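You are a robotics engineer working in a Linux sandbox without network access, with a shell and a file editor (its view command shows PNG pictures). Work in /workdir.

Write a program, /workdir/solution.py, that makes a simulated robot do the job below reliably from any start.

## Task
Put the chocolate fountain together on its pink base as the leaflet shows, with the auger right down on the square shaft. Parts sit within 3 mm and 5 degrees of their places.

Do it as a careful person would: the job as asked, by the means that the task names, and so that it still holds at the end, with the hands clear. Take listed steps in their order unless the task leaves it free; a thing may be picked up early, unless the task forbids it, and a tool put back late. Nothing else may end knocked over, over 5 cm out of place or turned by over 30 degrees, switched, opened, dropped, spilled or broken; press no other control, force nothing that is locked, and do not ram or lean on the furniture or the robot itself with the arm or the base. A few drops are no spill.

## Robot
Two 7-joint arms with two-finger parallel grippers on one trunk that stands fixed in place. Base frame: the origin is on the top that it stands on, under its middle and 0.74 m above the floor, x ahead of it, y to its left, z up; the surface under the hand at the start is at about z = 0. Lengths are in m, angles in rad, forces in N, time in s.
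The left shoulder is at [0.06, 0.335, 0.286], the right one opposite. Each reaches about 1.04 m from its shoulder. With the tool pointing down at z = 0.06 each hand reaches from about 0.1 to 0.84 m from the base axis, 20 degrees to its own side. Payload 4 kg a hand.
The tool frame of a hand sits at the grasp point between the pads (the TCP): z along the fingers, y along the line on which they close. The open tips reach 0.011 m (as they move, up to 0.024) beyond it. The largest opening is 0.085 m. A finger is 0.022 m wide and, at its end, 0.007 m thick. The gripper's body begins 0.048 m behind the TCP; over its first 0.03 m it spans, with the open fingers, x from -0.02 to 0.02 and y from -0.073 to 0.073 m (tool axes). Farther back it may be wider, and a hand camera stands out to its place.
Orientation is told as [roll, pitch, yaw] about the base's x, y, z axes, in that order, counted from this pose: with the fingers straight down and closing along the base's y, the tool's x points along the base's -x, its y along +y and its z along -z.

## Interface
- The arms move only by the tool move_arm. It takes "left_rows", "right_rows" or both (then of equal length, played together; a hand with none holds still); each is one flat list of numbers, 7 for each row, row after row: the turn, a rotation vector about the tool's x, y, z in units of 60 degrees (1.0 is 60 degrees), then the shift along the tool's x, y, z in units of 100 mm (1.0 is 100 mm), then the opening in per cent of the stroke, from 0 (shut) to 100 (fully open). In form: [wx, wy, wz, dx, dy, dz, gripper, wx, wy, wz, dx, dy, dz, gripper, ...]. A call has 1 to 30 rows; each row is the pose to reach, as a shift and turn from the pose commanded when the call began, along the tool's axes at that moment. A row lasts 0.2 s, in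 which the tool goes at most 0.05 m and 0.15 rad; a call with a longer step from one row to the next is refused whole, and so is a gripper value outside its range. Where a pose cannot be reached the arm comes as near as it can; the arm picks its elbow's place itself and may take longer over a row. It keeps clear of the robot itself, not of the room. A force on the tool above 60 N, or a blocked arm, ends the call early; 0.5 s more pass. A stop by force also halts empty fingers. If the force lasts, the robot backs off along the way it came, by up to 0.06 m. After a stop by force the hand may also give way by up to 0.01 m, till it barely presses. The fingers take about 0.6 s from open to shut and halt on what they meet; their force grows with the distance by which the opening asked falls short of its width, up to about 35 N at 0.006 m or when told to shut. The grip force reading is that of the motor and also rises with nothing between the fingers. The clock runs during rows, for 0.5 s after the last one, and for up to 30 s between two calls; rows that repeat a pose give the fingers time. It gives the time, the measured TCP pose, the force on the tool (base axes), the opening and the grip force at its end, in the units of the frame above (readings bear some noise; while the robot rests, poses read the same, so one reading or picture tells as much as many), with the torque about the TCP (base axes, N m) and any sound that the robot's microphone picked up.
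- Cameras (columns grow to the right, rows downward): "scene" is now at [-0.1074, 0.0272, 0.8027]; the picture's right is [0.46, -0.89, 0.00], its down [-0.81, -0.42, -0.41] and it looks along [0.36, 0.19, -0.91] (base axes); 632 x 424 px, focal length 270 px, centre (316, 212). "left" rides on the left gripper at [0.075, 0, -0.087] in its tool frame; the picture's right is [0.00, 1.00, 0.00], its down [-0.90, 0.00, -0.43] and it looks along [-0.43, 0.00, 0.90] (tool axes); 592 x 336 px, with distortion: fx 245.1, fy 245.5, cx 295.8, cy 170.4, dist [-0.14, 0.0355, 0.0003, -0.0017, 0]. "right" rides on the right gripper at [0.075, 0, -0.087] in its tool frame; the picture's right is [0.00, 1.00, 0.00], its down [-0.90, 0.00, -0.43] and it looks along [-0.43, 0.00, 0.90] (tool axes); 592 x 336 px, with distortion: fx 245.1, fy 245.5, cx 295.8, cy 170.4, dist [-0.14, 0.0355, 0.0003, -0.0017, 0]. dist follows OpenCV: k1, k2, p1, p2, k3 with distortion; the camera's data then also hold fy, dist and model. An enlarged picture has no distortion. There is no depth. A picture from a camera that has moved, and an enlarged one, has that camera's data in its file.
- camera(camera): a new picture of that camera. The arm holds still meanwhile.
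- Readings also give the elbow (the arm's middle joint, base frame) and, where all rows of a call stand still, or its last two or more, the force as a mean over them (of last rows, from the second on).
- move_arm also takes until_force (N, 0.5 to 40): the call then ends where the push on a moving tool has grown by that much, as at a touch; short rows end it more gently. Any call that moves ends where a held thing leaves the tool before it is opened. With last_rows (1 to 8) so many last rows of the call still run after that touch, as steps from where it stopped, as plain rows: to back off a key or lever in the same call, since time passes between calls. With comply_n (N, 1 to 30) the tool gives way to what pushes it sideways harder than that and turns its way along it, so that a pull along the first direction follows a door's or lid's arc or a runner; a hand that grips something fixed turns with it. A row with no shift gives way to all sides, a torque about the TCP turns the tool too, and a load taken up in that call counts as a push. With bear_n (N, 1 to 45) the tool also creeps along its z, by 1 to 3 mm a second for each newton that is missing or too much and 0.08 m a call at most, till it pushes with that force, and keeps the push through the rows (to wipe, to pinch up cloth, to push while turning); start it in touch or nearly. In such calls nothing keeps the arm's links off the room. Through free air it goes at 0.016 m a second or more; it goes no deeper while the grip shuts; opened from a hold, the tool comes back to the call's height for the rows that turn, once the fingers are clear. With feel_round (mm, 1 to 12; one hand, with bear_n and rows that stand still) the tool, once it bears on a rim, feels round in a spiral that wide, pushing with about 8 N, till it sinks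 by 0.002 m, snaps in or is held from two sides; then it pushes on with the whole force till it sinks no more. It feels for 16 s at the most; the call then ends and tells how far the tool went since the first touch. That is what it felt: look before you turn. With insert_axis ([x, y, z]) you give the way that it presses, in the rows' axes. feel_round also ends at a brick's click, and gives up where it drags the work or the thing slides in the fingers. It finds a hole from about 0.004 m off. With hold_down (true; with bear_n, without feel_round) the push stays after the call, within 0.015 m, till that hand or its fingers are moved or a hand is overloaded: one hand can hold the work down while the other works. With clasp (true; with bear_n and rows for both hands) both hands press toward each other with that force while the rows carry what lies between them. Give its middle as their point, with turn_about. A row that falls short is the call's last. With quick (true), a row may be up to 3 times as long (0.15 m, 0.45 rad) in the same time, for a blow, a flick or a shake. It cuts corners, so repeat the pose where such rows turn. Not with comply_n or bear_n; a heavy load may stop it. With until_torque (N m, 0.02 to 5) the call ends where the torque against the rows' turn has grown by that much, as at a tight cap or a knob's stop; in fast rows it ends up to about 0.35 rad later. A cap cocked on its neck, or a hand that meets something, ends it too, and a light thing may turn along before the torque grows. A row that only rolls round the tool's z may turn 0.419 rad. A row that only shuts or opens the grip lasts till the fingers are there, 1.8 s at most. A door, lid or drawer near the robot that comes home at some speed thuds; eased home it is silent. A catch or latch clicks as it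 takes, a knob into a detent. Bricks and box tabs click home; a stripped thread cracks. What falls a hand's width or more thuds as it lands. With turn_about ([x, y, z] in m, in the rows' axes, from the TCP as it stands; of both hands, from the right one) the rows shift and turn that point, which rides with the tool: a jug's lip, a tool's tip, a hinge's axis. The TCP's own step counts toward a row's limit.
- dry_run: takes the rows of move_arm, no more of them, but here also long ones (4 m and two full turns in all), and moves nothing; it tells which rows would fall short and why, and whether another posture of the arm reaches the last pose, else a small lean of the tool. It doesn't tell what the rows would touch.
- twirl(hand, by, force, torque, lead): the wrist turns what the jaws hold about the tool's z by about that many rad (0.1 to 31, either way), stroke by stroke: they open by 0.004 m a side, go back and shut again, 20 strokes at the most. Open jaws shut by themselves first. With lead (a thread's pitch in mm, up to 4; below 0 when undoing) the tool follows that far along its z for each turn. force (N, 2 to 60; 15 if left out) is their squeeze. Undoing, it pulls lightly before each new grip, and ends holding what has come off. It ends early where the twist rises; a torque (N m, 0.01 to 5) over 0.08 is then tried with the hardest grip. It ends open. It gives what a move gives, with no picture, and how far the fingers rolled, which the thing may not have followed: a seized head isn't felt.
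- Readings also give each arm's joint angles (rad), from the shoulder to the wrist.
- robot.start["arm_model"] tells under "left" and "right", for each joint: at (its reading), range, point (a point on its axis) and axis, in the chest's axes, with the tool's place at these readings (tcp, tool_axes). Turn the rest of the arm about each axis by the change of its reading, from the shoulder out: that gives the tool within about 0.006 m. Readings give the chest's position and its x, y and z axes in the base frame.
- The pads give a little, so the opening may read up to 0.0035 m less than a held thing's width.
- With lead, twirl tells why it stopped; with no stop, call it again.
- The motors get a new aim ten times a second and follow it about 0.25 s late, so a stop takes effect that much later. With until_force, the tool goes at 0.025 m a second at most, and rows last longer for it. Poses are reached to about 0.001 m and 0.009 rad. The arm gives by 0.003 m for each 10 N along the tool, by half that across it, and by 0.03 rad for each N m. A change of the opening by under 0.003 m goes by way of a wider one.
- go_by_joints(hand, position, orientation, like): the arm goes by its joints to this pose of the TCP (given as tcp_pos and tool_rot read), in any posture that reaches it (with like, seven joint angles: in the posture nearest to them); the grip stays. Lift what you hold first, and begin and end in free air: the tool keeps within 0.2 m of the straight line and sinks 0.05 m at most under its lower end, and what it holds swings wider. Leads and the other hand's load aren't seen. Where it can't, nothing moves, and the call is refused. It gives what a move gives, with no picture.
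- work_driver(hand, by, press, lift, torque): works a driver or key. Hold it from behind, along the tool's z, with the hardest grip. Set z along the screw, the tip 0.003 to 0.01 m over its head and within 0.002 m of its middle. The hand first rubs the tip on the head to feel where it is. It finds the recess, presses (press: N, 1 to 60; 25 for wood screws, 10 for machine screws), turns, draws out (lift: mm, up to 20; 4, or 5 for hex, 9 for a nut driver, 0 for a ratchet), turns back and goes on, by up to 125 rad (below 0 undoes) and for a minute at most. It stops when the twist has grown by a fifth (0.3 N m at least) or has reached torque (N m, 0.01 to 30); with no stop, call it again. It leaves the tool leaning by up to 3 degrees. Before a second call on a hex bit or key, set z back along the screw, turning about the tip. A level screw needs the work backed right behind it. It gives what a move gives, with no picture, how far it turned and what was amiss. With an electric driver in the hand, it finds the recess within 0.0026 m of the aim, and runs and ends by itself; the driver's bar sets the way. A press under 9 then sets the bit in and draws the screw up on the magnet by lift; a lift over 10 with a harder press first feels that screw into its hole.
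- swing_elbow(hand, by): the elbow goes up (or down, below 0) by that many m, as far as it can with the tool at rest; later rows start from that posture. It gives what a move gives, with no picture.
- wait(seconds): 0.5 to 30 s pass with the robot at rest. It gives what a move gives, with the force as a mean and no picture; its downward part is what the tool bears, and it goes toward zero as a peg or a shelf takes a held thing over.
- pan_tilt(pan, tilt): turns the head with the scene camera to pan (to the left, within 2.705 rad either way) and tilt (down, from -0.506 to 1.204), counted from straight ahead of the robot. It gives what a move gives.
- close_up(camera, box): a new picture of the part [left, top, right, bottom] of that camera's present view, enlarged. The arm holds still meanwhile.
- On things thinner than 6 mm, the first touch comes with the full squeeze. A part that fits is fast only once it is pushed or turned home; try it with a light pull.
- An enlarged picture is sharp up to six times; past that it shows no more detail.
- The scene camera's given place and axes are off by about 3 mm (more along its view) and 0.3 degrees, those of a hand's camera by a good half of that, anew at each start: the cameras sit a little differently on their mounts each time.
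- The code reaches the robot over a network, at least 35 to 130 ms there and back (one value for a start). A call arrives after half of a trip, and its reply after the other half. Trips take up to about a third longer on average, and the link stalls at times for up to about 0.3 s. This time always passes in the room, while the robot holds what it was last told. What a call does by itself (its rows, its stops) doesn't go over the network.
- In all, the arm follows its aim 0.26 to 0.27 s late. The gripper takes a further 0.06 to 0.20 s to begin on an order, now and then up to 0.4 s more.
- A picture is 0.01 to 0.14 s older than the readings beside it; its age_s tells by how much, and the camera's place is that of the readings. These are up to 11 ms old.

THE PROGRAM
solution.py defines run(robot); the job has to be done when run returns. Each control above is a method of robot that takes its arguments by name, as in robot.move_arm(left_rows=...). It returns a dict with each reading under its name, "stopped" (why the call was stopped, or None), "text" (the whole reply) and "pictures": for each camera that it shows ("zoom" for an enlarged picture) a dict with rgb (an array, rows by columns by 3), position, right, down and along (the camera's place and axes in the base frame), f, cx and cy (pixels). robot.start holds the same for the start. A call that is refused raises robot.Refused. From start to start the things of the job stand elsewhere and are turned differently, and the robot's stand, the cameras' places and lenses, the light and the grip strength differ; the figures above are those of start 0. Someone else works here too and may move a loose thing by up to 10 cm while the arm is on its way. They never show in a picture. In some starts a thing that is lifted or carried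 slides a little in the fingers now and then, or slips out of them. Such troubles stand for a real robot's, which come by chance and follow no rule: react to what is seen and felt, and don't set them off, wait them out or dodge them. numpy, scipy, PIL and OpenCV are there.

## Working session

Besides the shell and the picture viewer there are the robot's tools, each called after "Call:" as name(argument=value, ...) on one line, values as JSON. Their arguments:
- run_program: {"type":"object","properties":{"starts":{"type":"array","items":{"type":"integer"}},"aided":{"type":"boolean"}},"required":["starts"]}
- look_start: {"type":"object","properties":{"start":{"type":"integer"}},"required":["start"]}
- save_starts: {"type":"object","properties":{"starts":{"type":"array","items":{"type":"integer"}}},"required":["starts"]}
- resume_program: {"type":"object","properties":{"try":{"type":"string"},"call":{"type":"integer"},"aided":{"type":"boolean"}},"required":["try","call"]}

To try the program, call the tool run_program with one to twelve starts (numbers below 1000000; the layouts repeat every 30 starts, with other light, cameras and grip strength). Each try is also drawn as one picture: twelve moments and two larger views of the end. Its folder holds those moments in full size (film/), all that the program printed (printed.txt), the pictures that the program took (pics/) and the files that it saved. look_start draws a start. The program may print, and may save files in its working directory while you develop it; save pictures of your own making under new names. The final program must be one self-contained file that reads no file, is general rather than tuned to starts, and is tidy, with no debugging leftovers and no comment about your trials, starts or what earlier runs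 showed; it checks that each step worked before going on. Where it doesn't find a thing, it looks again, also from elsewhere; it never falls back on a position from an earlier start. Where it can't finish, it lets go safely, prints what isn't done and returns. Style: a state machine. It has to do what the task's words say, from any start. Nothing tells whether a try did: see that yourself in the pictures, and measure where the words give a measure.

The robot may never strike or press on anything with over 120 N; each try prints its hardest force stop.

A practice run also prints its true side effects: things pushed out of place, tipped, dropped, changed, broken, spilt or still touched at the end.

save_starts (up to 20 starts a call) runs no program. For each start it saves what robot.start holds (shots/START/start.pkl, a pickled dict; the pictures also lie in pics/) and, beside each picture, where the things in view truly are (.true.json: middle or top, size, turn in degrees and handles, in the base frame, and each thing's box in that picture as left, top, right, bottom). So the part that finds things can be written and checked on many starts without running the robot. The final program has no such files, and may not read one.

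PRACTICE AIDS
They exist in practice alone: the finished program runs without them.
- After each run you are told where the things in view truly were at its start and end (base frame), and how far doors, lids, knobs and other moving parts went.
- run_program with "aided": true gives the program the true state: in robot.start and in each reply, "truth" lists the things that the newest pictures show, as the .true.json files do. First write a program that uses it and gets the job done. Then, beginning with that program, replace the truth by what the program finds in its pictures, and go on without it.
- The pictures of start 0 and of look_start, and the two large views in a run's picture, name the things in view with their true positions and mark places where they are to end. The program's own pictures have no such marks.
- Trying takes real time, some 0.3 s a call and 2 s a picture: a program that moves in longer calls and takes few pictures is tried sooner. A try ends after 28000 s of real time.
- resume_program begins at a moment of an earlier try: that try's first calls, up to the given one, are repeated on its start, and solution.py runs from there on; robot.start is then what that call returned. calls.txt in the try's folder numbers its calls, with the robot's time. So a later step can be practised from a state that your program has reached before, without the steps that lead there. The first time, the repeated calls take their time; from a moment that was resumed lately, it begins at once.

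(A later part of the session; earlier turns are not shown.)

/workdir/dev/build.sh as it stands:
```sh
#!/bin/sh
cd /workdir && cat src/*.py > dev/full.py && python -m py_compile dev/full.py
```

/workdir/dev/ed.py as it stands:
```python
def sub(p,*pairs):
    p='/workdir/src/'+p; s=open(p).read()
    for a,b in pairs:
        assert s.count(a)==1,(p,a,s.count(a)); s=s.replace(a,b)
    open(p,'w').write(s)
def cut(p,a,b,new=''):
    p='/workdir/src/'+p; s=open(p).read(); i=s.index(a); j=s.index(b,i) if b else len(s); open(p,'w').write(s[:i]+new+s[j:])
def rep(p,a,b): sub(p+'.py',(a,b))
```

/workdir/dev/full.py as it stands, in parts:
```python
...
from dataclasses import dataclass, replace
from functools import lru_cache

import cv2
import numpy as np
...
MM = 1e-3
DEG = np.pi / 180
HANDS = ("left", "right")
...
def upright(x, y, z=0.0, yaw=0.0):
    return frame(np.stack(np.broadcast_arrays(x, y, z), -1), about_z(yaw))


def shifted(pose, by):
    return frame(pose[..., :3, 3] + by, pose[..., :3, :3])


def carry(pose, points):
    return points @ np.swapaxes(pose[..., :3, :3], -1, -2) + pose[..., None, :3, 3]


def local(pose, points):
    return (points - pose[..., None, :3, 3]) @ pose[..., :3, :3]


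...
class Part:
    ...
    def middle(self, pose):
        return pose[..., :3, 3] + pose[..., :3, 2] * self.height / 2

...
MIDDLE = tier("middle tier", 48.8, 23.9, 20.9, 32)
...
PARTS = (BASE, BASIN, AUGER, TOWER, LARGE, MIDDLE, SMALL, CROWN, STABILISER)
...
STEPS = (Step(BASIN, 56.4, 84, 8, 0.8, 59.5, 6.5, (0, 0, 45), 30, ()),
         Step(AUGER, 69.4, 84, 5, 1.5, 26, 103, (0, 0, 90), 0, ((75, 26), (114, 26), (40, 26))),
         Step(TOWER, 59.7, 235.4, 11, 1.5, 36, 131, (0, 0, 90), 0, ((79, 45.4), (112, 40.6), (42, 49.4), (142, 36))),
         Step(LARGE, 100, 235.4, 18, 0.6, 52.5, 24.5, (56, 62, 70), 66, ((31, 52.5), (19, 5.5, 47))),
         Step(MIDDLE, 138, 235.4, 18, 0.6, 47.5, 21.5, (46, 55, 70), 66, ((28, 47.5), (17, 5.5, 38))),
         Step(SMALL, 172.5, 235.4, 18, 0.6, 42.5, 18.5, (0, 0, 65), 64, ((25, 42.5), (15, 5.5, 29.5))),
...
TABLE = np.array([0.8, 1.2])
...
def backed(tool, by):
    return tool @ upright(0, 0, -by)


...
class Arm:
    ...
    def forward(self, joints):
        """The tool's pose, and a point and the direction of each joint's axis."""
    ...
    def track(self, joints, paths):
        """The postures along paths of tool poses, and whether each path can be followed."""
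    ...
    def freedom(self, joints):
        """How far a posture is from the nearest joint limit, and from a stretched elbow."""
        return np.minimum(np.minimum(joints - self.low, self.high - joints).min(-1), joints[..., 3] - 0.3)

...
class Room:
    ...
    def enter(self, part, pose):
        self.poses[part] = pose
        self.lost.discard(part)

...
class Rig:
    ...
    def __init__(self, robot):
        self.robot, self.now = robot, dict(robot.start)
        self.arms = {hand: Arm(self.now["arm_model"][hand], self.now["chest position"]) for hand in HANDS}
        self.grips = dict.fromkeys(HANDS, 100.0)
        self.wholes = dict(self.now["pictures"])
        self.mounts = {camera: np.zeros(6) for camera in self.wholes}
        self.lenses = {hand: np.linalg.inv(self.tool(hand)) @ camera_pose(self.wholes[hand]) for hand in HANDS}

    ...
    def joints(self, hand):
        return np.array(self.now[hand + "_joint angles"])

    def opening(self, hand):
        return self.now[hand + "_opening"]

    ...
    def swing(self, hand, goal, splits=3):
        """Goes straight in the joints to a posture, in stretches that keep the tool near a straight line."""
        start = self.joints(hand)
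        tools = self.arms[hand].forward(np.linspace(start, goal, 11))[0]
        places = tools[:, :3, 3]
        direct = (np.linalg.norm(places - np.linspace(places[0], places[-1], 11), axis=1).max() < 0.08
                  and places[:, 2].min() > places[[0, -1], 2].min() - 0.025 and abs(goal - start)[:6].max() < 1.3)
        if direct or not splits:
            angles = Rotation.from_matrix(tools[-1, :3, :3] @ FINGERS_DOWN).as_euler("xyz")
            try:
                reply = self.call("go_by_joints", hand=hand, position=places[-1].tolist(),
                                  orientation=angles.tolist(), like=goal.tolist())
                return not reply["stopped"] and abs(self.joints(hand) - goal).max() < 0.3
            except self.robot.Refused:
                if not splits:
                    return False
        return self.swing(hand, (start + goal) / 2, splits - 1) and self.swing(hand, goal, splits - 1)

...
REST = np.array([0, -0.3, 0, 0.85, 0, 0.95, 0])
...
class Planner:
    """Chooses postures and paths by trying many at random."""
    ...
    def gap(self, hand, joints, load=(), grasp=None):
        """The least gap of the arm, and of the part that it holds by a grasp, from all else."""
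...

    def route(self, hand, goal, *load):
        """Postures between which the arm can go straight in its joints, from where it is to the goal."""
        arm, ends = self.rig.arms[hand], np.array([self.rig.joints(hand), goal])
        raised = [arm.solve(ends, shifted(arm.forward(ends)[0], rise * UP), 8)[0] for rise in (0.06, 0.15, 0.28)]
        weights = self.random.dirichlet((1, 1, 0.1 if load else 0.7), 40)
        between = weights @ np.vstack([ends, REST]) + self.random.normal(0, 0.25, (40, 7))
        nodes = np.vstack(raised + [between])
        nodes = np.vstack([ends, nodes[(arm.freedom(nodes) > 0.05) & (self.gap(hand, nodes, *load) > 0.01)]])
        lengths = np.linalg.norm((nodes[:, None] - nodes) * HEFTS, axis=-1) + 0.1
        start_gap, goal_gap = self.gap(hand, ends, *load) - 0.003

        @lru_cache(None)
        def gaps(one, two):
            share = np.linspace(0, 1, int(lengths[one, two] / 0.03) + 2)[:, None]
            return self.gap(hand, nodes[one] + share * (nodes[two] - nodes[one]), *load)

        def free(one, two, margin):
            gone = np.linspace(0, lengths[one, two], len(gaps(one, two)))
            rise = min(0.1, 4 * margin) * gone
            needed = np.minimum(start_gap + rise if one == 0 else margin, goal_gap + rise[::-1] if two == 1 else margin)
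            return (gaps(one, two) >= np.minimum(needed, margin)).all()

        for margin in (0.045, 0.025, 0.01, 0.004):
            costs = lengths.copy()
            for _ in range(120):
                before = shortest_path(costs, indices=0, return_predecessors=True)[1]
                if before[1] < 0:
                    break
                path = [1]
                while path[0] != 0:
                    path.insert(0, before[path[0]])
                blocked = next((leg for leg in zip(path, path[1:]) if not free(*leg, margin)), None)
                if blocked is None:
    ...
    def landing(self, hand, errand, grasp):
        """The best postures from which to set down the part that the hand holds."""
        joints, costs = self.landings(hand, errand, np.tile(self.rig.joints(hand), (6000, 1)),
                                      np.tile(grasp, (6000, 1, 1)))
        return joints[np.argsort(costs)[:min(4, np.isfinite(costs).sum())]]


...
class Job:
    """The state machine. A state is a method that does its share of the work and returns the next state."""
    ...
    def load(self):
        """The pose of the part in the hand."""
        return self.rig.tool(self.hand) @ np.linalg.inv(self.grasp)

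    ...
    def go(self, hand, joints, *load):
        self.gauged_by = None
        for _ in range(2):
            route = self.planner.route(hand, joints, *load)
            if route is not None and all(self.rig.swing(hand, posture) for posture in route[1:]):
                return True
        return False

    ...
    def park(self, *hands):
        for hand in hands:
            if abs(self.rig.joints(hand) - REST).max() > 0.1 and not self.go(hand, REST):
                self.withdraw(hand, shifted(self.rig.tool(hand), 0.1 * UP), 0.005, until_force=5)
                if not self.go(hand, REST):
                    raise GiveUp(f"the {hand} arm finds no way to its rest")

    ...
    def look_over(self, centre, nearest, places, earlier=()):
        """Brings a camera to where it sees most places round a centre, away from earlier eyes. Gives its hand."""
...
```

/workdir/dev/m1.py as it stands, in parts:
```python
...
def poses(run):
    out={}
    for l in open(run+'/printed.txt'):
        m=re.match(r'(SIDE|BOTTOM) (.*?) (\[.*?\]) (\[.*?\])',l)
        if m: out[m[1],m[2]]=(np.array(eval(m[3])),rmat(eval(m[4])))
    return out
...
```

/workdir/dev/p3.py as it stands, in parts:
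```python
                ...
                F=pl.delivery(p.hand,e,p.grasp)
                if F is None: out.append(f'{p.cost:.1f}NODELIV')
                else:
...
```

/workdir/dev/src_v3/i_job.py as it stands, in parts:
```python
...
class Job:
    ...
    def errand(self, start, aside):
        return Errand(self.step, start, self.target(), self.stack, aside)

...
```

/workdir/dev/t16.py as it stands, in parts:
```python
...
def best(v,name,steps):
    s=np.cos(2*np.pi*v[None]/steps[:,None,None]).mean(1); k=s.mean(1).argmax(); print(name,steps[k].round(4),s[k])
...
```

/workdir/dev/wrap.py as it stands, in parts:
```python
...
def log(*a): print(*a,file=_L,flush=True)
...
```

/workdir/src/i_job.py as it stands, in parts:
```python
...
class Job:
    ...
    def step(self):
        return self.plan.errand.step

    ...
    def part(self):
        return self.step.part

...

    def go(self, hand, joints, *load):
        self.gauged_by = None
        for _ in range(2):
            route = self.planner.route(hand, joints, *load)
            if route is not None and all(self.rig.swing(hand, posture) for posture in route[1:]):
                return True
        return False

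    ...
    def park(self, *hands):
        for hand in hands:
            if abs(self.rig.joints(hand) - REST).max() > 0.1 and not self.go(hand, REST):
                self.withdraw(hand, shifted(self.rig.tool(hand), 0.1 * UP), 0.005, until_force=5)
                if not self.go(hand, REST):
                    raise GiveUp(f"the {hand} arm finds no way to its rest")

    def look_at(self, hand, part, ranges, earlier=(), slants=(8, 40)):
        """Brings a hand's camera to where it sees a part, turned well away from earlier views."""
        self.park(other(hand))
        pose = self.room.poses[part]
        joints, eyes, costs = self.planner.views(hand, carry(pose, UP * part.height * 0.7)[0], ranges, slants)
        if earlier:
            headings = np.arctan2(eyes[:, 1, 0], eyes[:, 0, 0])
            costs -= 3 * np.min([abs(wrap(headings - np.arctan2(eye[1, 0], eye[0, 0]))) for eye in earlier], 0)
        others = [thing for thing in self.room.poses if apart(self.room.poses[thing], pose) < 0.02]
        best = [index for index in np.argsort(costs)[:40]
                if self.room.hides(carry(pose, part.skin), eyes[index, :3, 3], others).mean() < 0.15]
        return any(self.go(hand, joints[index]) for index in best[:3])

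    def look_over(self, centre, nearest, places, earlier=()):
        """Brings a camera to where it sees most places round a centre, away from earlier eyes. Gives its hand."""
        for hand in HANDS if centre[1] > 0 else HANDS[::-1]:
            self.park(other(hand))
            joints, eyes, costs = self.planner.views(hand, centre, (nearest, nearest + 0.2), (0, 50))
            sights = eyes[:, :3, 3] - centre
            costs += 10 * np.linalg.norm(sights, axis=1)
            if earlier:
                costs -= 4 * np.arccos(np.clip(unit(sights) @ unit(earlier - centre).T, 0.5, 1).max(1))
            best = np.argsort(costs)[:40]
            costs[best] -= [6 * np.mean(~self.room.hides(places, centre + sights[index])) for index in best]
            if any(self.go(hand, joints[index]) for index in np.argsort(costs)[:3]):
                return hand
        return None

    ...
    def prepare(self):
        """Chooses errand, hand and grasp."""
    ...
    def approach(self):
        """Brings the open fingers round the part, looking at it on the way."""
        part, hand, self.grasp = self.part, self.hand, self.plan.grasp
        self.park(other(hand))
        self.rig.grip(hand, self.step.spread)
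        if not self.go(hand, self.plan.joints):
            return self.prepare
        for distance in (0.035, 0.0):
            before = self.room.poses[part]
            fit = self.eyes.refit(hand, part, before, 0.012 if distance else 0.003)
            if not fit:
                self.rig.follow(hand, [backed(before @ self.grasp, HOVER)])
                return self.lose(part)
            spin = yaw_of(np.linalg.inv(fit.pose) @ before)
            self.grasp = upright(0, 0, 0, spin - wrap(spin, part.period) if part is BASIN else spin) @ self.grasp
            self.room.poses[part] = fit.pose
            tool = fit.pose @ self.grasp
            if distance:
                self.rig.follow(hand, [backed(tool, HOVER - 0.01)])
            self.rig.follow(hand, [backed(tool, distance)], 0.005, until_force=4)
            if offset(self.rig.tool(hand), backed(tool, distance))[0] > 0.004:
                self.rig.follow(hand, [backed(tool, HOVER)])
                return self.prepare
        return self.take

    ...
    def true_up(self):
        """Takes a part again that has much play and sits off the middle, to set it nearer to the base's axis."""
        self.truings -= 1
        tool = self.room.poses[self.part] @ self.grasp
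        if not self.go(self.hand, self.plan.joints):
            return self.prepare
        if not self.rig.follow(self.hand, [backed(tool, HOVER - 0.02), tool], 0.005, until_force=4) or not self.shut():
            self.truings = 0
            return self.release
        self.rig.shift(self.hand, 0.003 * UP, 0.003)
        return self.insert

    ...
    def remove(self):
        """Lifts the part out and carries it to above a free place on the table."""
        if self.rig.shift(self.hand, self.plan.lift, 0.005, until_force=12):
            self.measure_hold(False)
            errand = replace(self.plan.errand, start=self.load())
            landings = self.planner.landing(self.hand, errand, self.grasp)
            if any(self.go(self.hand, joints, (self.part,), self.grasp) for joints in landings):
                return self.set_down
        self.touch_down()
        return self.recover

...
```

```bash
cd /workdir; cat dev/p1.py; cat dev/wrap.py; sed -n 195,290p runs/044_start21/calls.txt | tr '\n' ';' | cut -c1-2500; grep -n "plan " runs/044_start*/log.txt
```

```text
from vlib import *
class FakeRig:
    def __init__(s,st):
        s.arms={h:Arm(st['arm_model'][h],st['chest position']) for h in HANDS}; s.q={h:REST.copy() for h in HANDS}
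    def joints(s,h): return s.q[h]
    def opening(s,h): return .085
for s in map(int,sys.argv[1:]):
    st=pickle.load(open(f'shots/{s}/start.pkl','rb')); T=layout(s); rig=FakeRig(st); room=Room()
    room.leaflet=tpose(T['leaflet']); room.poses={p:tpose(T[n]) for n,p in NAMES.items() if n in T}; room.floor=lambda:0
    ys=[p[1,3] for p in room.poses.values()]; mid=(max(ys)+min(ys))/2; room.ends=(min(mid-.6,-.4),max(.4,mid+.6)); room.far=.73
    pl=Planner(rig,room); stack=(BASE,); B=room.poses[BASE]
    for step in STEPS:
        if step.part not in room.poses: continue
        t=time.time(); tg=Target(shifted(B,UP*step.seat*MM),step.part in (AUGER,))
        ps=[pl.fetch(h,step,tg,stack,700) for h in HANDS]; p=min(ps,key=lambda p:p.cost); t=time.time()-t
        if np.isfinite(p.cost):
            t2=time.time(); r=pl.route(p.hand,p.joints); t2=time.time()-t2
            print(s,f'{step.part.name:12}',room.poses[step.part][:2,3],np.array([q.cost for q in ps]).round(1),p.hand,f'tilt {180-lean_of(p.grasp)/DEG:.0f}',p.joints.round(1),f't {t:.1f} route',None if r is None else len(r),f'{t2:.1f}')
        else: print(s,step.part.name,room.poses[step.part][:2,3],'NO PLAN')
        room.poses[step.part]=tg.pose; stack+=(step.part,)


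# ================= development wrapper
import pickle,time,traceback
np.set_printoptions(precision=2,suppress=True,linewidth=200)
_NAMES={'fountain base':BASE,'fountain basin':BASIN,'fountain auger':AUGER,'fountain tower':TOWER,'large fountain tier':LARGE,'middle fountain tier':MIDDLE,'small fountain tier':SMALL,'fountain crown':CROWN,'auger stabiliser':STABILISER}
_L=open('log.txt','w'); _T={}; _PICS=[]; _S=dict(calls=0,pics=0,job=None,state='',t0=time.process_time(),last=None)
def log(*a): print(*a,file=_L,flush=True)
def _p(T): return f"{T[:3,3]*1000} y{yaw_of(T)/DEG:.0f} l{lean_of(T)/DEG:.1f}"
def _tr(part):
    t=_T.get(part); return '' if t is None else f"T{[round(v*1000) for v in t['centre']]} z{t['foot_top_z'][0]*1000:.0f} y{t['yaw']:.0f} l{t['tilt']}"
_call=Rig.call
Rig.force=lambda s,h:np.array(s.now[h+'_force'])
def _c(s,control,**k):
    _S['calls']+=1
    try: r=_call(s,control,**k)
    except Dropped: log(f"   #{_S['calls']} !! REAL DROP",_S['job'].part.name,_S['state'],_p(_S['job'].load())); _S['real']=_S.get('real',0)+1; raise
    except Exception as e: log('   REFUSED',control,str(e)[:200]); raise
    if r.get('pictures'): _S['pics']+=1; _S['last']=r['pictures'].get('zoom') or list(r['pictures'].values())[0]
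    for t in r.get('truth') or []:
        if t['name'] in _NAMES:
            p=_NAMES[t['name']]; o=_T.get(p); j=_S['job']
            if o and np.linalg.norm(np.subtract(o['centre'],t['centre']))>.003 and (p is not STEPS[min(j.done,7)].part or _S['state'] in('approach','prepare','gauge','find','calibrate')): log('   !! MOVED',p.name,o['centre'],'->',t['centre'],t['tilt'])
            _T[p]=t
    if control in('move_arm','go_by_joints') and (r['stopped'] or VERBOSE and _S['state'] in VERBOSE or 'short' in r['text'] or 'sound' in r['text'] or 'thud' in r['text']):
        h=k.get('hand') or ('left' if 'left_rows' in k else 'right'); j=_S['job']
        extra=[l for l in r['text'].split('\n') if not l.startswith(('left','right','time','chest','head'))]
        log(f"   #{_S['calls']} {control} {h} t{r['time']:.0f} F{s.force(h)} M{np.array(r[h+'_torque'])} o{s.opening(h)*1000:.1f}",_p(j.load()) if j.grasp is not None and h==j.hand else '',str(extra).replace("the force on the tool changed by as much as was asked; the commanded pose now lies on the row's line, as far along as the tool got",'TOUCH')[:260] if extra else '')
    return r
Rig.call=_c
_pi=Picture.__init__
def _pk(s,d,m): _pi(s,d,m); s.data=d; s.m=np.array(m)
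Picture.__init__=_pk
def _keep(tag,part,fit,**more):
    d=fit.picture.data; j=_S['job']
    _PICS.append(dict(tag=tag,state=_S['state'],call=_S['calls'],part=part.name,pose=fit.pose,match=fit.match,mount=fit.picture.m,truth=_T.get(part),jpg=cv2.imencode('.png',d['rgb'])[1],data={k:v for k,v in d.items() if k!='rgb'},now={k:v for k,v in j.rig.now.items() if k not in('pictures','truth','text')},room={p.name:T for p,T in j.room.poses.items()},leaflet=j.room.leaflet,**more))
_ft=Eyes.fitter
def _f(s,camera,part,pose,reach):
    f=_ft(s,camera,part,pose,reach); _S['fitter']=(camera,part,pose); return f
Eyes.fitter=_f
def _hook(name):
    fn=getattr(Eyes,name)
    def w(s,*a,**k):
        global tumbled
        fits=[]; rf=Fitter.standing; tb=tumbled
        def spy(f,*b,**c): fits.append((f.part,rf(f,*b,**c))); return fits[-1][1]
        def spy2(f,*b,**c): fits.append((f[0].part,tb(f,*b,**c))); return fits[-1][1]
        Fitter.standing=spy; tumbled=spy2
        try: o=fn(s,*a,**k)
        finally: Fitter.standing=rf; tumbled=tb
        if fits and not (name=='refit' and lean_of(a[2])<DEG and a[2][2,3]<.01):
            part,f=fits[-1][0],(o if isinstance(o,Fit) else max((x[1] for x in fits),key=lambda x:x.match))
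            _keep(name,part,f,camera=a[0],args=[x for x in a if isinstance(x,(np.ndarray,float))])
            log(f"   [{len(_PICS)-1}] {name} {a[0]} {part.name} {'' if o is not None else 'NONE '}{'SLIDESEARCH ' if name=='held' and len(fits)>1 else ''}m{f.match:.2f} c{f.cover:.2f} dz{f.rise*1000:.1f}",_p(o if isinstance(o,np.ndarray) else f.pose),_tr(part))
        return o
    setattr(Eyes,name,w)
for _n in ('standing','held','refit'):
    if hasattr(Eyes,_n): _hook(_n)
_rum=Eyes.rummage
def _rm(s,lead,views):
    f=_rum(s,lead,views); ks=[]
    for pic,_ in views: _keep('rummage',lead.part,replace(f,picture=pic),lead=(lead.centre,lead.reach,lead.heights),camera=HANDS[int(lead.centre[1]<0)]); ks.append(len(_PICS)-1)
    log(f"   {ks} rummage {lead.part.name} lead {lead.score:.2f} {lead.centre*1000} m{f.match:.2f} c{f.cover:.2f} mid {lead.part.middle(f.pose)*1000} l{lean_of(f.pose)/DEG:.0f}",_tr(lead.part)); return f
Eyes.rummage=_rm
_scn=Eyes.scan
def _sc(s,camera,tiles,*a):
    o=_scn(s,camera,tiles,*a); log('   scan',camera,'left:',[p.name for p in s.room.missing()],[f'{l.part.name} {l.score:.2f} {l.centre*1000}' for l in o]); return o
Eyes.scan=_sc
_sp=Eyes.stray_pink
def _spk(s):
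    o=_sp(s); log(f'   stray pink {o*1e4:.2f} cm2'); return o
Eyes.stray_pink=_spk
_cal=Eyes.calibrate
def _cl(s,camera,fits):
    o=_cal(s,camera,fits); log('   cal',camera,len(fits),s.rig.mounts[camera]*1000,_p(o[0]),f'misfit {o[1]*1000:.2f}'); return o
Eyes.calibrate=_cl
VERBOSE=('insert','take','set_down','ease','remove')
def _state(name):
    fn=getattr(Job,name)
    def w(s,*a):
        _S['job']=s; _S['state']=name; part=STEPS[min(s.done,7)].part
        if name=='abandon': log('   GIVEUP',repr(a[0]),traceback.format_exc()[-600:])
        log(f"#{_S['calls']} t{s.rig.now['time']:.0f} cpu{time.process_time()-_S['t0']:.0f} {name} {part.name} {s.hand}")
        _SN[_S['calls']]=(name,_dump(s))
        o=fn(s,*a)
        if name=='prepare' and o.__name__ in('gauge','approach'): log(f"   plan {s.part.name} {'ASIDE' if s.plan.errand.aside else ''} at{s.step.fingertip:.0f} slack{s.step.slack} {s.plan.hand} cost {s.plan.cost:.2f} tilt {180-lean_of(s.plan.grasp)/DEG:.0f}")
        if name in('bring','remove'): log('   nominal',_p(s.load()),'mid',s.step.part.middle(s.load())*1000,_tr(s.step.part),f'o{s.rig.opening(s.hand)*1000:.1f}')
        if name=='bring' and SNAP: s.rig.picture(s.hand)
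        return o
    w.__name__=name; setattr(Job,name,w)
SNAP=False; _SN={}
import io
class _P(pickle.Pickler):
    def persistent_id(s,o): return o.name if isinstance(o,Part) else ('obj',type(o).__name__,dict(o.__dict__)) if isinstance(o,(Plan,Errand,Step)) else None
def _dump(j):
    b=io.BytesIO(); _P(b).dump(dict(job={k:v for k,v in j.__dict__.items() if k not in('rig','room','planner','eyes')},room=j.room.__dict__,grips=j.rig.grips,mounts=j.rig.mounts,scene={k:v for k,v in j.rig.wholes['scene'].items() if k!='rgb'})); return b.getvalue()
_src=[n for n in Job.__dict__]
for _n in _src[_src.index('survey'):]:
    if callable(getattr(Job,_n)) and not _n.startswith('_') and _n not in('errands',): _state(_n)
_run=run
def run(robot):
    try: _run(robot)
    except Exception: log(traceback.format_exc()); print('CRASH',traceback.format_exc().strip().split('\n')[-1][:150])
    j=_S['job']; print('done',j.done,'real',_S.get('real',0),'inj',_S.get('inj',0))
    log('END',_S['calls'],'calls',_S['pics'],'pics cpu',time.process_time()-_S['t0'])
    pickle.dump(dict(pics=_PICS,snaps=_SN,start={k:v for k,v in robot.start.items()}),open('log.pkl','wb'))
195 420.1 s move_arm;196 420.9 s move_arm;197 421.8 s move_arm;198 427.4 s move_arm;199 432.1 s move_arm;200 433.6 s move_arm;201 435.8 s move_arm;202 435.9 s close_up;203 436.1 s close_up;204 449.9 s go_by_joints;205 452.1 s go_by_joints;206 454.2 s go_by_joints;207 456.4 s go_by_joints;208 458.6 s go_by_joints;209 459.8 s move_arm;210 462.2 s go_by_joints;211 464.0 s go_by_joints;212 467.4 s go_by_joints;213 470.7 s go_by_joints;214 470.8 s close_up;215 471.7 s move_arm;216 474.2 s move_arm;217 474.3 s close_up;218 476.6 s move_arm;219 478.4 s move_arm;220 481.8 s move_arm;221 483.4 s move_arm;222 485.7 s move_arm;223 488.5 s move_arm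;224 491.3 s go_by_joints;225 493.9 s go_by_joints;226 496.4 s go_by_joints;227 499.0 s go_by_joints;228 499.1 s close_up;229 500.2 s close_up;230 500.4 s close_up;231 500.7 s close_up;232 501.0 s close_up;233 501.2 s close_up;234 501.3 s close_up;235 501.6 s close_up;236 501.8 s close_up;237 502.0 s close_up;238 502.1 s close_up;239 502.3 s close_up;240 532.9 s go_by_joints;241 534.6 s go_by_joints;242 534.8 s close_up;243 541.3 s go_by_joints;244 541.4 s close_up;245 544.2 s go_by_joints;246 544.4 s close_up;247 565.2 s go_by_joints;248 569.6 s go_by_joints;249 574.4 s go_by_joints;250 577.1 s go_by_joints;251 579.5 s go_by_joints;252 580.8 s go_by_joints;253 580.9 s close_up;254 581.1 s close_up;255 585.6 s go_by_joints;256 588.7 s go_by_joints;257 590.9 s go_by_joints;258 593.0 s go_by_joints;259 606.7 s go_by_joints;260 614.7 s go_by_joints;261 614.9 s close_up;262 617.9 s go_by_joints;263 623.4 s go_by_joints;264 627.0 s go_by_joints;265 631.9 s go_by_joints;266 636.6 s go_by_joints;267 636.8 s close_up;268 641.5 s go_by_joints;269 645.6 s go_by_joints;270 645.7 s close_up;271 649.1 s go_by_joints;272 650.8 s go_by_joints;273 650.9 s close_up;274 654.2 s go_by_joints;275 656.1 s go_by_joints;276 658.7 s go_by_joints;277 661.3 s go_by_joints;278 665.4 s go_by_joints;279 665.5 s close_up;280 665.8 s close_up;281 674.0 s go_by_joints;282 676.7 s go_by_joints;283 678.5 s go_by_joints;284 678.7 s close_up;285 678.9 s close_up;286 694.0 s move_arm;287 699.2 s move_arm;
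runs/044_start21/log.txt:38:   plan basin  at6 slack30 right cost 3.67 tilt 19
runs/044_start21/log.txt:64:   plan auger  at103 slack30 left cost 4.31 tilt 11
runs/044_start21/log.txt:94:   plan tower  at131 slack30 left cost 3.57 tilt 0
runs/044_start21/log.txt:137:   plan large tier  at24 slack30 right cost 9.59 tilt 59
runs/044_start21/log.txt:169:   plan middle tier ASIDE at22 slack24 left cost 3.18 tilt 15
runs/044_start21/log.txt:198:   plan middle tier ASIDE at22 slack24 left cost 3.55 tilt 16
runs/044_start51/log.txt:44:   plan basin  at6 slack30 left cost 3.61 tilt 24
runs/044_start51/log.txt:71:   plan auger  at103 slack30 left cost 4.00 tilt 0
runs/044_start51/log.txt:104:   plan tower  at131 slack30 left cost 3.64 tilt 0
runs/044_start51/log.txt:139:   plan large tier  at24 slack30 right cost 10.58 tilt 57
runs/044_start51/log.txt:172:   plan middle tier ASIDE at22 slack24 left cost 3.22 tilt 15
runs/044_start51/log.txt:193:   plan middle tier  at22 slack30 left cost 4.17 tilt 48
runs/044_start51/log.txt:223:   plan small tier  at18 slack30 left cost 3.90 tilt 1
runs/044_start51/log.txt:249:   plan crown  at12 slack30 right cost 3.41 tilt 9
runs/044_start51/log.txt:276:   plan stabiliser  at18 slack30 right cost 3.47 tilt 12
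```

```bash
cd /workdir/dev; cat > sim21.py <<'EOF'
import pickle,time,sys,io
from full import *
np.set_printoptions(precision=2,suppress=True,linewidth=200)
class R:
    class Refused(Exception): pass
def make(seed=1,done=4):
    r=R(); r.start=pickle.load(open('../shots/21/start.pkl','rb')); j=Job(r); rig=j.rig
    j.planner.random=np.random.default_rng(seed)
    for h in HANDS: rig.now[h+'_joint angles']=REST.copy()
    rig.tool=lambda h: rig.arms[h].forward(rig.joints(h))[0]
    def swing(h,g): rig.now[h+'_joint angles']=np.array(g)+np.random.normal(0,.003,7); return True
    rig.swing=swing
    rig.follow=lambda *a,**k: True
    room=j.room; room.table=upright(.30,.12,0,-45*DEG); room.extent=TABLE/2; room.leaflet=upright(.536,-.001,0,-136*DEG)
    xy=[(.296,.113),(.337,.392),(.546,.336),(.646,.348),(.17,-.013),(-.083,-.108),(.085,-.154),(.493,.234),(.11,.129)]
    for p,v in zip(PARTS,xy): room.enter(p,upright(*v))
    for k in range(done): room.poses[PARTS[k+1]]=upright(*xy[0],STEPS[k].seat*MM)
    j.done=done
    return j
if __name__=='__main__':
  for seed in range(8):
    j=make(seed); room=j.room; pose=room.poses.pop(MIDDLE); room.lost.add(MIDDLE); out=[]; t=time.time()
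    for near in(.2,.36,.2):
        h=j.look_over(MIDDLE.middle(pose),near,carry(pose,MIDDLE.skin)); out.append((h,h and round(float(j.planner.gap(h,j.rig.joints(h))),3)))
    try: j.park(*HANDS); out.append('parked')
    except GiveUp as e: out.append(str(e))
    print(seed,out,round(time.time()-t),flush=True)
EOF
python - <<'EOF'
import pickle,numpy as np
L=pickle.load(open('/workdir/runs/044_start21/log.pkl','rb')); print(L['pics'][0]['leaflet'].round(3))
EOF
timeout 500 python sim21.py
```

```text
[[-0.719  0.695  0.     0.536]
 [-0.695 -0.719  0.     0.001]
 [ 0.     0.     1.     0.   ]
 [ 0.     0.     0.     1.   ]]
0 [(None, None), ('right', 0.056), ('right', 0.043), 'the right arm finds no way to its rest'] 15
1 [('left', 0.037), ('right', 0.076), ('right', 0.049), 'parked'] 10
2 [('right', 0.058), ('right', 0.055), ('right', 0.054), 'parked'] 6
3 [(None, None), ('right', 0.071), ('right', 0.055), 'the right arm finds no way to its rest'] 10
4 [('left', 0.049), ('right', 0.084), ('right', 0.037), 'the right arm finds no way to its rest'] 11
5 [(None, None), ('right', 0.044), ('right', 0.045), 'parked'] 9
6 [(None, None), ('right', 0.05), ('right', 0.057), 'the right arm finds no way to its rest'] 9
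7 [(None, None), ('right', 0.06), ('right', 0.056), 'the right arm finds no way to its rest'] 9
```

```bash
cd /workdir/dev; cat > e12.py <<'EOF'
from ed import rep
rep('f_plan', '''    def route(self, hand, goal, *load):
        """Postures between which the arm can go straight in its joints, from where it is to the goal."""
''', '''    def detours(self, hand, goal):
        """Postures by which to get round things: those lately passed, and some whose joints go one after another."""
        weights = self.random.dirichlet((0.3, 0.3, 0.3), (60, 7))
        mixed = (weights * np.transpose([self.rig.joints(hand), goal, REST])).sum(-1)
        return self.rig.trails[hand][-12:] + list(mixed + self.random.normal(0, 0.15, mixed.shape))

    def route(self, hand, goal, detours, *load):
        """Postures between which the arm can go straight in its joints, from where it is to the goal."""
''')
rep('f_plan', '''np.vstack(raised + [between])''', '''np.vstack(raised + (detours or [between]))''')
rep('e_rig', '''        self.grips = dict.fromkeys(HANDS, 100.0)
''', '''        self.grips, self.trails = dict.fromkeys(HANDS, 100.0), {hand: [] for hand in HANDS}
''')
rep('e_rig', '''                                  orientation=angles.tolist(), like=goal.tolist())
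''', '''                                  orientation=angles.tolist(), like=goal.tolist())
                self.trails[hand].append(start)
''')
rep('i_job', '''        for _ in range(2):
            route = self.planner.route(hand, joints, *load)
''', '''        for again in range(3):
            route = self.planner.route(hand, joints, again and self.planner.detours(hand, joints), *load)
''')
EOF
python e12.py; cd ..; sh dev/build.sh; cd dev; sed -i "s/def swing(h,g): rig.now/def swing(h,g): rig.trails[h].append(rig.joints(h)); rig.now/" sim21.py; timeout 500 python sim21.py
```

```text
0 [(None, None), ('right', 0.049), ('right', 0.058), 'parked'] 13
1 [(None, None), ('right', 0.07), ('right', 0.051), 'parked'] 18
2 [('right', 0.055), ('right', 0.056), ('right', 0.056), 'parked'] 8
3 [(None, None), ('right', 0.083), ('right', 0.047), 'parked'] 15
4 [('right', 0.055), ('right', 0.047), ('right', 0.061), 'the right arm finds no way to its rest'] 13
5 [('left', 0.043), ('right', 0.053), ('right', 0.055), 'parked'] 16
6 [(None, None), ('right', 0.049), ('right', 0.049), 'parked'] 20
7 [('right', 0.066), ('right', 0.072), ('right', 0.041), 'parked'] 7
```

```bash
cd /workdir/dev; cat > s2.py <<'EOF'
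from sim21 import *
cases=[]
for seed in range(8):
    j=make(seed); room=j.room; pose=room.poses.pop(MIDDLE); room.lost.add(MIDDLE)
    go=j.go
    def g(h,q,*l):
        s=j.rig.joints(h); ok=go(h,q,*l)
        if not ok: print(seed,h,s,q,j.planner.gap(h,np.array([s,q])),len(j.rig.trails[h]),flush=True); cases.append((h,s,q))
        return ok
    j.go=g
    try:
        for near in(.2,.36,.2): j.look_over(MIDDLE.middle(pose),near,carry(pose,MIDDLE.skin))
        j.park(*HANDS)
    except GiveUp as e: pass
pickle.dump(cases,open('cases21.pkl','wb')); print(j.rig.arms['right'].low,j.rig.arms['right'].high)
EOF
timeout 500 python s2.py
```

```text
0 right [ 0.   -0.3   0.    0.85  0.    0.95  0.  ] [ 2.12  0.23 -0.35  2.23  0.19  0.75 -2.51] [-0.    0.05] 0
0 right [ 0.   -0.3   0.    0.85  0.    0.95  0.  ] [ 2.78  0.28  0.5   2.28 -0.16  0.79  0.22] [-0.    0.04] 0
0 right [ 0.   -0.3   0.    0.85  0.    0.95  0.  ] [ 2.03  0.16 -0.56  2.42  0.43  0.47 -0.99] [-0.    0.05] 0
0 left [ 0.   -0.3   0.    0.85  0.    0.95  0.  ] [-0.41 -1.43 -1.28  1.62 -1.33  1.71 -0.49] [0.09 0.05] 0
0 left [ 0.   -0.3   0.    0.85  0.    0.95  0.  ] [-0.4  -1.38 -1.31  1.61 -1.35  1.76 -0.23] [0.09 0.06] 0
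0 left [ 0.   -0.3   0.    0.85  0.    0.95  0.  ] [-0.36 -1.65 -1.09  1.55 -1.27  1.83 -0.98] [0.09 0.05] 0
1 right [ 0.   -0.3   0.    0.85  0.    0.95  0.  ] [ 2.59  0.25  0.29  2.33 -0.1   0.67  0.17] [-0.    0.05] 0
1 right [ 0.   -0.3   0.    0.85  0.    0.95  0.  ] [ 2.32  0.18 -0.1   2.36  0.19  0.46  2.57] [-0.    0.05] 0
1 right [ 0.   -0.3   0.    0.85  0.    0.95  0.  ] [ 2.28  0.16 -0.06  2.2   0.12  0.86  0.8 ] [-0.    0.05] 0
1 left [ 0.   -0.3   0.    0.85  0.    0.95  0.  ] [-0.32 -1.48 -1.21  1.6  -1.38  1.73 -0.34] [0.09 0.05] 0
1 left [ 0.   -0.3   0.    0.85  0.    0.95  0.  ] [-0.42 -1.49 -1.18  1.55 -1.37  1.83 -0.74] [0.09 0.07] 0
1 left [ 0.   -0.3   0.    0.85  0.    0.95  0.  ] [-0.3  -1.59 -1.12  1.58 -1.25  1.71 -0.76] [0.09 0.05] 0
1 right [ 0.23  0.23 -0.69  2.08 -0.45  1.09  2.12] [ 1.7   0.47 -1.05  2.22  0.51  0.92  2.77] [0.07 0.05] 1
2 right [ 0.   -0.3   0.    0.85  0.    0.95  0.  ] [ 2.35  0.23 -0.15  2.24  0.11  0.66 -1.34] [-0.    0.06] 0
2 right [ 2.36  0.17 -0.03  2.26  0.17  0.63  2.2 ] [ 0.   -0.3   0.    0.85  0.    0.95  0.  ] [ 0.06 -0.  ] 8
2 right [ 2.36  0.17 -0.03  2.26  0.17  0.63  2.2 ] [ 0.   -0.3   0.    0.85  0.    0.95  0.  ] [ 0.06 -0.  ] 8
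3 right [ 0.   -0.3   0.    0.85  0.    0.95  0.  ] [ 1.41  0.37 -1.2   2.22  0.39  0.96 -0.46] [-0.    0.05] 0
3 right [ 0.   -0.3   0.    0.85  0.    0.95  0.  ] [ 1.98  0.25 -0.58  2.43  0.45  0.47 -1.07] [-0.    0.06] 0
3 right [ 0.   -0.3   0.    0.85  0.    0.95  0.  ] [ 2.27  0.18 -0.06  2.26  0.01  0.7  -0.25] [-0.    0.05] 0
3 left [ 0.   -0.3   0.    0.85  0.    0.95  0.  ] [-0.35 -1.53 -1.16  1.5  -1.32  1.72 -0.68] [0.09 0.05] 0
3 left [ 0.   -0.3   0.    0.85  0.    0.95  0.  ] [-0.45 -1.44 -1.2   1.5  -1.36  1.84 -0.71] [0.09 0.06] 0
3 left [ 0.   -0.3   0.    0.85  0.    0.95  0.  ] [-0.49 -1.51 -1.16  1.46 -1.4   1.9  -1.  ] [0.09 0.05] 0
4 right [ 0.   -0.3   0.    0.85  0.    0.95  0.  ] [ 1.73  0.3  -0.79  2.33  0.42  0.62 -1.5 ] [-0.    0.05] 0
4 right [ 2.27  0.28 -0.22  2.25  0.23  0.59 -1.12] [ 0.   -0.3   0.    0.85  0.    0.95  0.  ] [ 0.06 -0.  ] 8
4 right [ 2.27  0.28 -0.22  2.25  0.23  0.59 -1.12] [ 0.   -0.3   0.    0.85  0.    0.95  0.  ] [ 0.06 -0.  ] 8
5 right [ 0.   -0.3   0.    0.85  0.    0.95  0.  ] [ 2.1   0.26 -0.32  2.27  0.18  0.77  0.15] [-0.    0.05] 0
5 right [ 0.   -0.3   0.    0.85  0.    0.95  0.  ] [ 1.74  0.15 -0.7   2.15  0.28  0.99  0.81] [-0.    0.06] 0
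5 right [ 0.   -0.3   0.    0.85  0.    0.95  0.  ] [2.59 0.27 0.35 2.23 0.07 0.71 1.15] [-0.    0.04] 0
5 left [ 0.   -0.3   0.    0.85  0.    0.95  0.  ] [-0.32 -1.53 -1.11  1.56 -1.38  1.82 -0.55] [0.09 0.05] 0
6 right [ 0.   -0.3   0.    0.85  0.    0.95  0.  ] [ 1.88  0.29 -0.59  2.25  0.15  0.79 -0.51] [-0.    0.05] 0
6 right [ 0.   -0.3   0.    0.85  0.    0.95  0.  ] [ 1.98  0.39 -0.46  2.23  0.27  0.59 -1.  ] [-0.    0.04] 0
6 right [ 0.   -0.3   0.    0.85  0.    0.95  0.  ] [ 1.94  0.12 -0.51  2.23  0.04  0.86 -0.52] [-0.    0.06] 0
6 left [ 0.   -0.3   0.    0.85  0.    0.95  0.  ] [-0.46 -1.38 -1.26  1.52 -1.26  1.75 -0.67] [0.09 0.05] 0
6 left [ 0.   -0.3   0.    0.85  0.    0.95  0.  ] [-0.36 -1.43 -1.15  1.63 -1.31  1.84 -0.54] [0.09 0.05] 0
6 left [ 0.   -0.3   0.    0.85  0.    0.95  0.  ] [-0.39 -1.49 -1.1   1.53 -1.32  1.88 -0.78] [0.09 0.06] 0
7 right [ 0.   -0.3   0.    0.85  0.    0.95  0.  ] [ 2.3   0.3  -0.25  2.14  0.3   0.95 -2.68] [-0.    0.04] 0
7 right [ 0.   -0.3   0.    0.85  0.    0.95  0.  ] [ 2.37  0.32 -0.14  2.3   0.47  0.55 -1.87] [-0.    0.04] 0
[-3.05 -2.2  -3.05  0.03 -3.05 -2.04 -3.05] [3.05 2.2  3.05 2.53 3.05 2.04 3.05]
```

```bash
cd /workdir/dev; cat > s3.py <<'EOF'
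from sim21 import *
import full,inspect,textwrap
cases=pickle.load(open('cases21.pkl','rb'))[::3]
src=textwrap.dedent(inspect.getsource(Planner.route))
def variant(its,margins):
    d={}; exec(src.replace('range(120)',f'range({its})').replace('(0.045, 0.025, 0.01, 0.004)',margins),full.__dict__,d); return d['route']
def nodes(pl,kind,s,q):
    rnd=pl.random; E=np.array([s,q,REST])
    if kind=='old': return []
    if kind=='mixed': return list((rnd.dirichlet((.3,.3,.3),(60,7))*E.T).sum(-1)+rnd.normal(0,.15,(60,7)))
    if kind=='mixed4': return list((rnd.dirichlet((.3,.3,.3),(100,7))*E.T).sum(-1)+rnd.normal(0,.4,(100,7)))
    if kind=='wide': return list(rnd.dirichlet((.4,.4,.2),100)@E+rnd.normal(0,.5,(100,7)))
for kind in sys.argv[1:]:
    r=variant(800,'(0.025,0.004)'); res=[]; t=time.time()
    for h,s,q in cases:
        j=make(5); j.room.poses.pop(MIDDLE); j.room.lost.add(MIDDLE); j.rig.now[h+'_joint angles']=s
        o=r(j.planner,h,q,nodes(j.planner,kind,s,q)); res.append(h[0]+str(0 if o is None else len(o)))
    print(kind,res,round(time.time()-t),flush=True)
EOF
(timeout 500 python s3.py old mixed & timeout 500 python s3.py mixed4 wide; wait)
```

```text
old ['r0', 'l0', 'r0', 'l0', 'r0', 'r0', 'r0', 'l0', 'r0', 'r0', 'r0', 'l0', 'r0'] 11
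mixed4 ['r0', 'l0', 'r6', 'l0', 'r0', 'r0', 'r0', 'l0', 'r0', 'r0', 'r0', 'l0', 'r0'] 18
mixed ['r0', 'l0', 'r0', 'l0', 'r0', 'r5', 'r0', 'l0', 'r5', 'r0', 'r0', 'l0', 'r0'] 9
wide ['r4', 'l0', 'r4', 'l0', 'r4', 'r0', 'r4', 'l0', 'r4', 'r4', 'r0', 'l0', 'r0'] 8
```

```bash
cd /workdir/dev; python - <<'EOF'
s=open('s3.py').read()
s=s.replace("for kind in sys.argv","""    if kind.startswith('climb'):
        _,sg,n,st=kind.split(':'); sg=float(sg); n=int(n); st=float(st)
        N=rnd.dirichlet((.6,.6,.15),n)@E+rnd.normal(0,sg,(n,7))
        for _ in range(8):
            T=N[:,None]+rnd.normal(0,st,(n,6,7))*(np.arange(6)>0)[:,None]
            g=np.minimum(np.minimum(pl.gap(h,T),.06),pl.rig.arms[h].freedom(T)-.05)
            N=T[np.arange(n),g.argmax(1)]
        return list(N)
for kind in sys.argv""")
open('s3.py','w').write(s)
EOF
(timeout 500 python s3.py climb:.25:80:.1 climb:.5:80:.2 & timeout 500 python s3.py climb:.5:80:.1 climb:.8:80:.15; wait)
```

```text
climb:.5:80:.1 ['r4', 'l6', 'r5', 'l6', 'r4', 'r5', 'r5', 'l6', 'r5', 'r5', 'r0', 'l5', 'r4'] 44
climb:.25:80:.1 ['r5', 'l0', 'r0', 'l0', 'r4', 'r5', 'r0', 'l0', 'r4', 'r0', 'r0', 'l0', 'r4'] 48
climb:.8:80:.15 ['r5', 'l5', 'r5', 'l5', 'r4', 'r4', 'r4', 'l6', 'r6', 'r5', 'r5', 'l6', 'r5'] 38
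climb:.5:80:.2 ['r5', 'l5', 'r4', 'l5', 'r4', 'r5', 'r5', 'l0', 'r6', 'r5', 'r5', 'l4', 'r5'] 37
```

```bash
cd /workdir/dev; cat > e13.py <<'EOF'
from ed import rep
rep('f_plan', '''    def detours(self, hand, goal):
        """Postures by which to get round things: those lately passed, and some whose joints go one after another."""
        weights = self.random.dirichlet((0.3, 0.3, 0.3), (60, 7))
        mixed = (weights * np.transpose([self.rig.joints(hand), goal, REST])).sum(-1)
        return self.rig.trails[hand][-12:] + list(mixed + self.random.normal(0, 0.15, mixed.shape))

    def route(self, hand, goal, detours, *load):
''', '''    def detours(self, hand, postures, *load):
        """Postures strewn widely round the given ones, each then edged into the clear."""
        postures = self.random.normal(np.repeat(postures, 2, 0), 0.7)
        for _ in range(8):
            tries = np.concatenate([postures[None], self.random.normal(postures, 0.15, (5,) + postures.shape)])
            room = np.minimum(self.gap(hand, tries, *load), self.rig.arms[hand].freedom(tries) - 0.05)
            postures = tries[np.minimum(room, 0.06).argmax(0), np.arange(len(postures))]
        return postures

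    def route(self, hand, goal, wide, *load):
''')
rep('f_plan', '''np.vstack(raised + (detours or [between]))''', '''np.vstack(raised + [self.detours(hand, between, *load) if wide else between])''')
rep('f_plan', '''range(120):''', '''range(800 if wide else 120):''')
rep('e_rig', '''        self.grips, self.trails = dict.fromkeys(HANDS, 100.0), {hand: [] for hand in HANDS}
''', '''        self.grips = dict.fromkeys(HANDS, 100.0)
''')
rep('e_rig', '''                self.trails[hand].append(start)
''', '')
rep('i_job', '''    def go(self, hand, joints, *load):
        self.gauged_by = None
        for again in range(3):
            route = self.planner.route(hand, joints, again and self.planner.detours(hand, joints), *load)
''', '''    def go(self, hand, goals, *load):
        """Goes to the first of some postures that it finds a way to; by a wide detour only if it must."""
        self.gauged_by = None
        for wide, goal, _ in product((False, True), goals, range(2)):
            route = self.planner.route(hand, goal, wide, *load)
''')
rep('a_base', '''from functools import lru_cache
''', '''from functools import lru_cache
from itertools import product
''')
rep('i_job', '''> 0.1 and not self.go(hand, REST):''', '''> 0.1 and not self.go(hand, [REST]):''')
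rep('i_job', '''if not self.go(hand, REST):''', '''if not self.go(hand, [REST]):''')
rep('i_job', '''return any(self.go(hand, joints[index]) for index in best[:3])''', '''return self.go(hand, joints[best[:3]])''')
rep('i_job', '''if any(self.go(hand, joints[index]) for index in np.argsort(costs)[:3]):''', '''if self.go(hand, joints[np.argsort(costs)[:3]]):''')
rep('i_job', '''if not self.go(hand, self.plan.joints):''', '''if not self.go(hand, [self.plan.joints]):''')
rep('i_job', '''if not self.go(self.hand, self.plan.joints):''', '''if not self.go(self.hand, [self.plan.joints]):''')
rep('i_job', '''            landings = self.planner.landing(self.hand, errand, self.grasp)
            if any(self.go(self.hand, joints, (self.part,), self.grasp) for joints in landings):
''', '''            if self.go(self.hand, self.planner.landing(self.hand, errand, self.grasp), (self.part,), self.grasp):
''')
EOF
python e13.py; cd ..; sh dev/build.sh; grep -n "self.go(" src/i_job.py; cd dev; sed -i "s/rig.trails\[h\].append(rig.joints(h)); //" sim21.py
cat > s4.py <<'EOF'
from sim21 import *
# whole plan chain for large, middle
def trace(j):
    rt=j.planner.route
    def r(h,g,wide,*l):
        o=rt(h,g,wide,*l)
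        if o is not None:
            P=np.vstack([np.linspace(a,b,30) for a,b in zip(o,o[1:])]); T=j.rig.arms[h].forward(P)[0]
            ex=''
            if l: L=T@np.linalg.inv(l[1]); ex=f' lean{np.arccos(L[:,2,2].min())/DEG:.0f} z{L[:,2,3].max():.2f} out{(abs(local(j.room.table,L[:,:3,3]))[:,:2]-TABLE/2).max():.2f}'
            print(f'[{h[0]}{"W" if wide else ""}{len(o)} g{j.planner.gap(h,P,*l)[5:-5].min():.3f}{ex}]',end=' ')
        else: print('x',end=' ')
        return o
    j.planner.route=r
for seed in range(int(sys.argv[1]),int(sys.argv[2])):
  for done in map(int,sys.argv[3].split(',')):
    j=make(seed,done); trace(j); j.calibrations=dict.fromkeys(HANDS,0); j.eyes.gone=lambda p:[]; t=time.time()
    st=j.prepare(); p=j.plan
    print(seed,j.part.name,st.__name__,p.hand,'aside' if p.errand.aside else '',f'{p.cost:.1f}',p.joints,end=' ')
    h=p.hand; arm=j.rig.arms[h]; j.rig.now[h+'_opening']=j.step.spread
    if j.go(h,[p.joints]) and p.errand.aside:
        T=p.errand.start@p.grasp; q=arm.track(p.joints[None],np.array([[backed(T,.05),T,shifted(T,p.lift/2),shifted(T,p.lift)]]))[0][0,-1]
        j.rig.now[h+'_joint angles']=q; j.grasp=p.grasp; j.rig.now[h+'_opening']=j.step.width*MM; j.room.poses[j.part]=j.load()
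        ok=j.go(h,j.planner.landing(h,replace(p.errand,start=j.load()),j.grasp),(j.part,),j.grasp); print('landed',ok,j.load()[:3,3],end=' ')
    print(round(time.time()-t),flush=True)
EOF
(timeout 500 python sim21.py > o1.txt & timeout 500 python s4.py 0 6 3,4; wait; cat o1.txt)
```

```text
69:            if abs(self.rig.joints(hand) - REST).max() > 0.1 and not self.go(hand, [REST]):
71:                if not self.go(hand, [REST]):
85:        return self.go(hand, joints[best[:3]])
98:            if self.go(hand, joints[np.argsort(costs)[:3]]):
378:        if not self.go(hand, [self.plan.joints]):
480:        if not self.go(self.hand, [self.plan.joints]):
495:            if self.go(self.hand, self.planner.landing(self.hand, errand, self.grasp), (self.part,), self.grasp):
0 large tier gauge right  11.2 [ 0.16  0.91  0.09  2.26  2.09 -1.14  0.06] [r4 g0.005] 5
0 middle tier approach left aside 2.8 [ 1.33  0.88 -0.81  1.4   0.42  1.27  2.13] [l3 g0.018] [l3 g0.015 lean16 z0.14 out-0.17] landed True [0.42 0.38 0.05] 14
1 large tier gauge right  10.2 [ 0.14  0.83  0.03  2.3   2.08 -1.04 -0.  ] [r4 g0.013] 3
1 middle tier approach left aside 2.9 [ 2.53  0.77  0.65  1.52 -0.12  1.12 -1.94] x x [lW5 g0.026] x x x x x x x x [lW4 g0.013 lean61 z0.33 out0.09] landed True [0.4  0.37 0.05] 37
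2 large tier gauge right  10.1 [ 0.12  0.83  0.01  2.3   2.08 -1.03 -0.01] [r3 g0.027] 10
2 middle tier approach left aside 3.1 [ 2.44  0.74  0.25  1.56  0.34  1.11 -2.19] x x [lW4 g0.031] x x x x x x x x x [lW4 g0.026 lean48 z0.37 out0.16] landed True [0.4  0.37 0.05] 44
3 large tier gauge right  11.9 [ 0.03  0.83 -0.21  2.19  2.28 -0.95 -0.24] [r4 g0.012] 7
3 middle tier approach left aside 2.6 [ 2.61  0.81  0.72  1.53 -0.12  1.12 -1.89] x x [lW5 g0.047] x x x x x x x x [lW8 g0.011 lean85 z0.52 out0.18] landed True [0.4  0.37 0.05] 41
4 large tier gauge right  12.3 [-0.06  0.88 -0.33  2.17  2.36 -0.9  -0.31] [r4 g0.008] 7
4 middle tier approach left aside 2.7 [ 2.58  0.8   0.79  1.53 -0.25  1.13 -1.84] x x [lW4 g0.010] x x x x x x x x [lW7 g0.030 lean126 z0.99 out0.10] landed True [0.4  0.37 0.05] 38
5 large tier gauge right  10.3 [ 0.02  0.86 -0.15  2.25  2.19 -0.96 -0.11] [r3 g0.017] 6
5 middle tier gauge left  19.1 [ 1.24  1.08 -0.26  1.18 -0.42  1.52  2.41] [l3 g0.038] 12
0 [('right', 0.052), ('right', 0.055), ('right', 0.055), 'parked'] 15
1 [('right', 0.053), ('right', 0.06), ('right', 0.046), 'parked'] 15
2 [('right', 0.059), ('right', 0.055), ('right', 0.058), 'parked'] 10
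3 [('right', 0.05), ('right', 0.049), ('right', 0.055), 'parked'] 14
4 [('right', 0.049), ('right', 0.042), ('right', 0.046), 'parked'] 23
5 [('right', 0.052), ('right', 0.058), ('right', 0.055), 'parked'] 18
6 [('right', 0.052), ('right', 0.057), ('right', 0.056), 'parked'] 28
7 [('right', 0.043), ('right', 0.052), ('right', 0.045), 'parked'] 17
```

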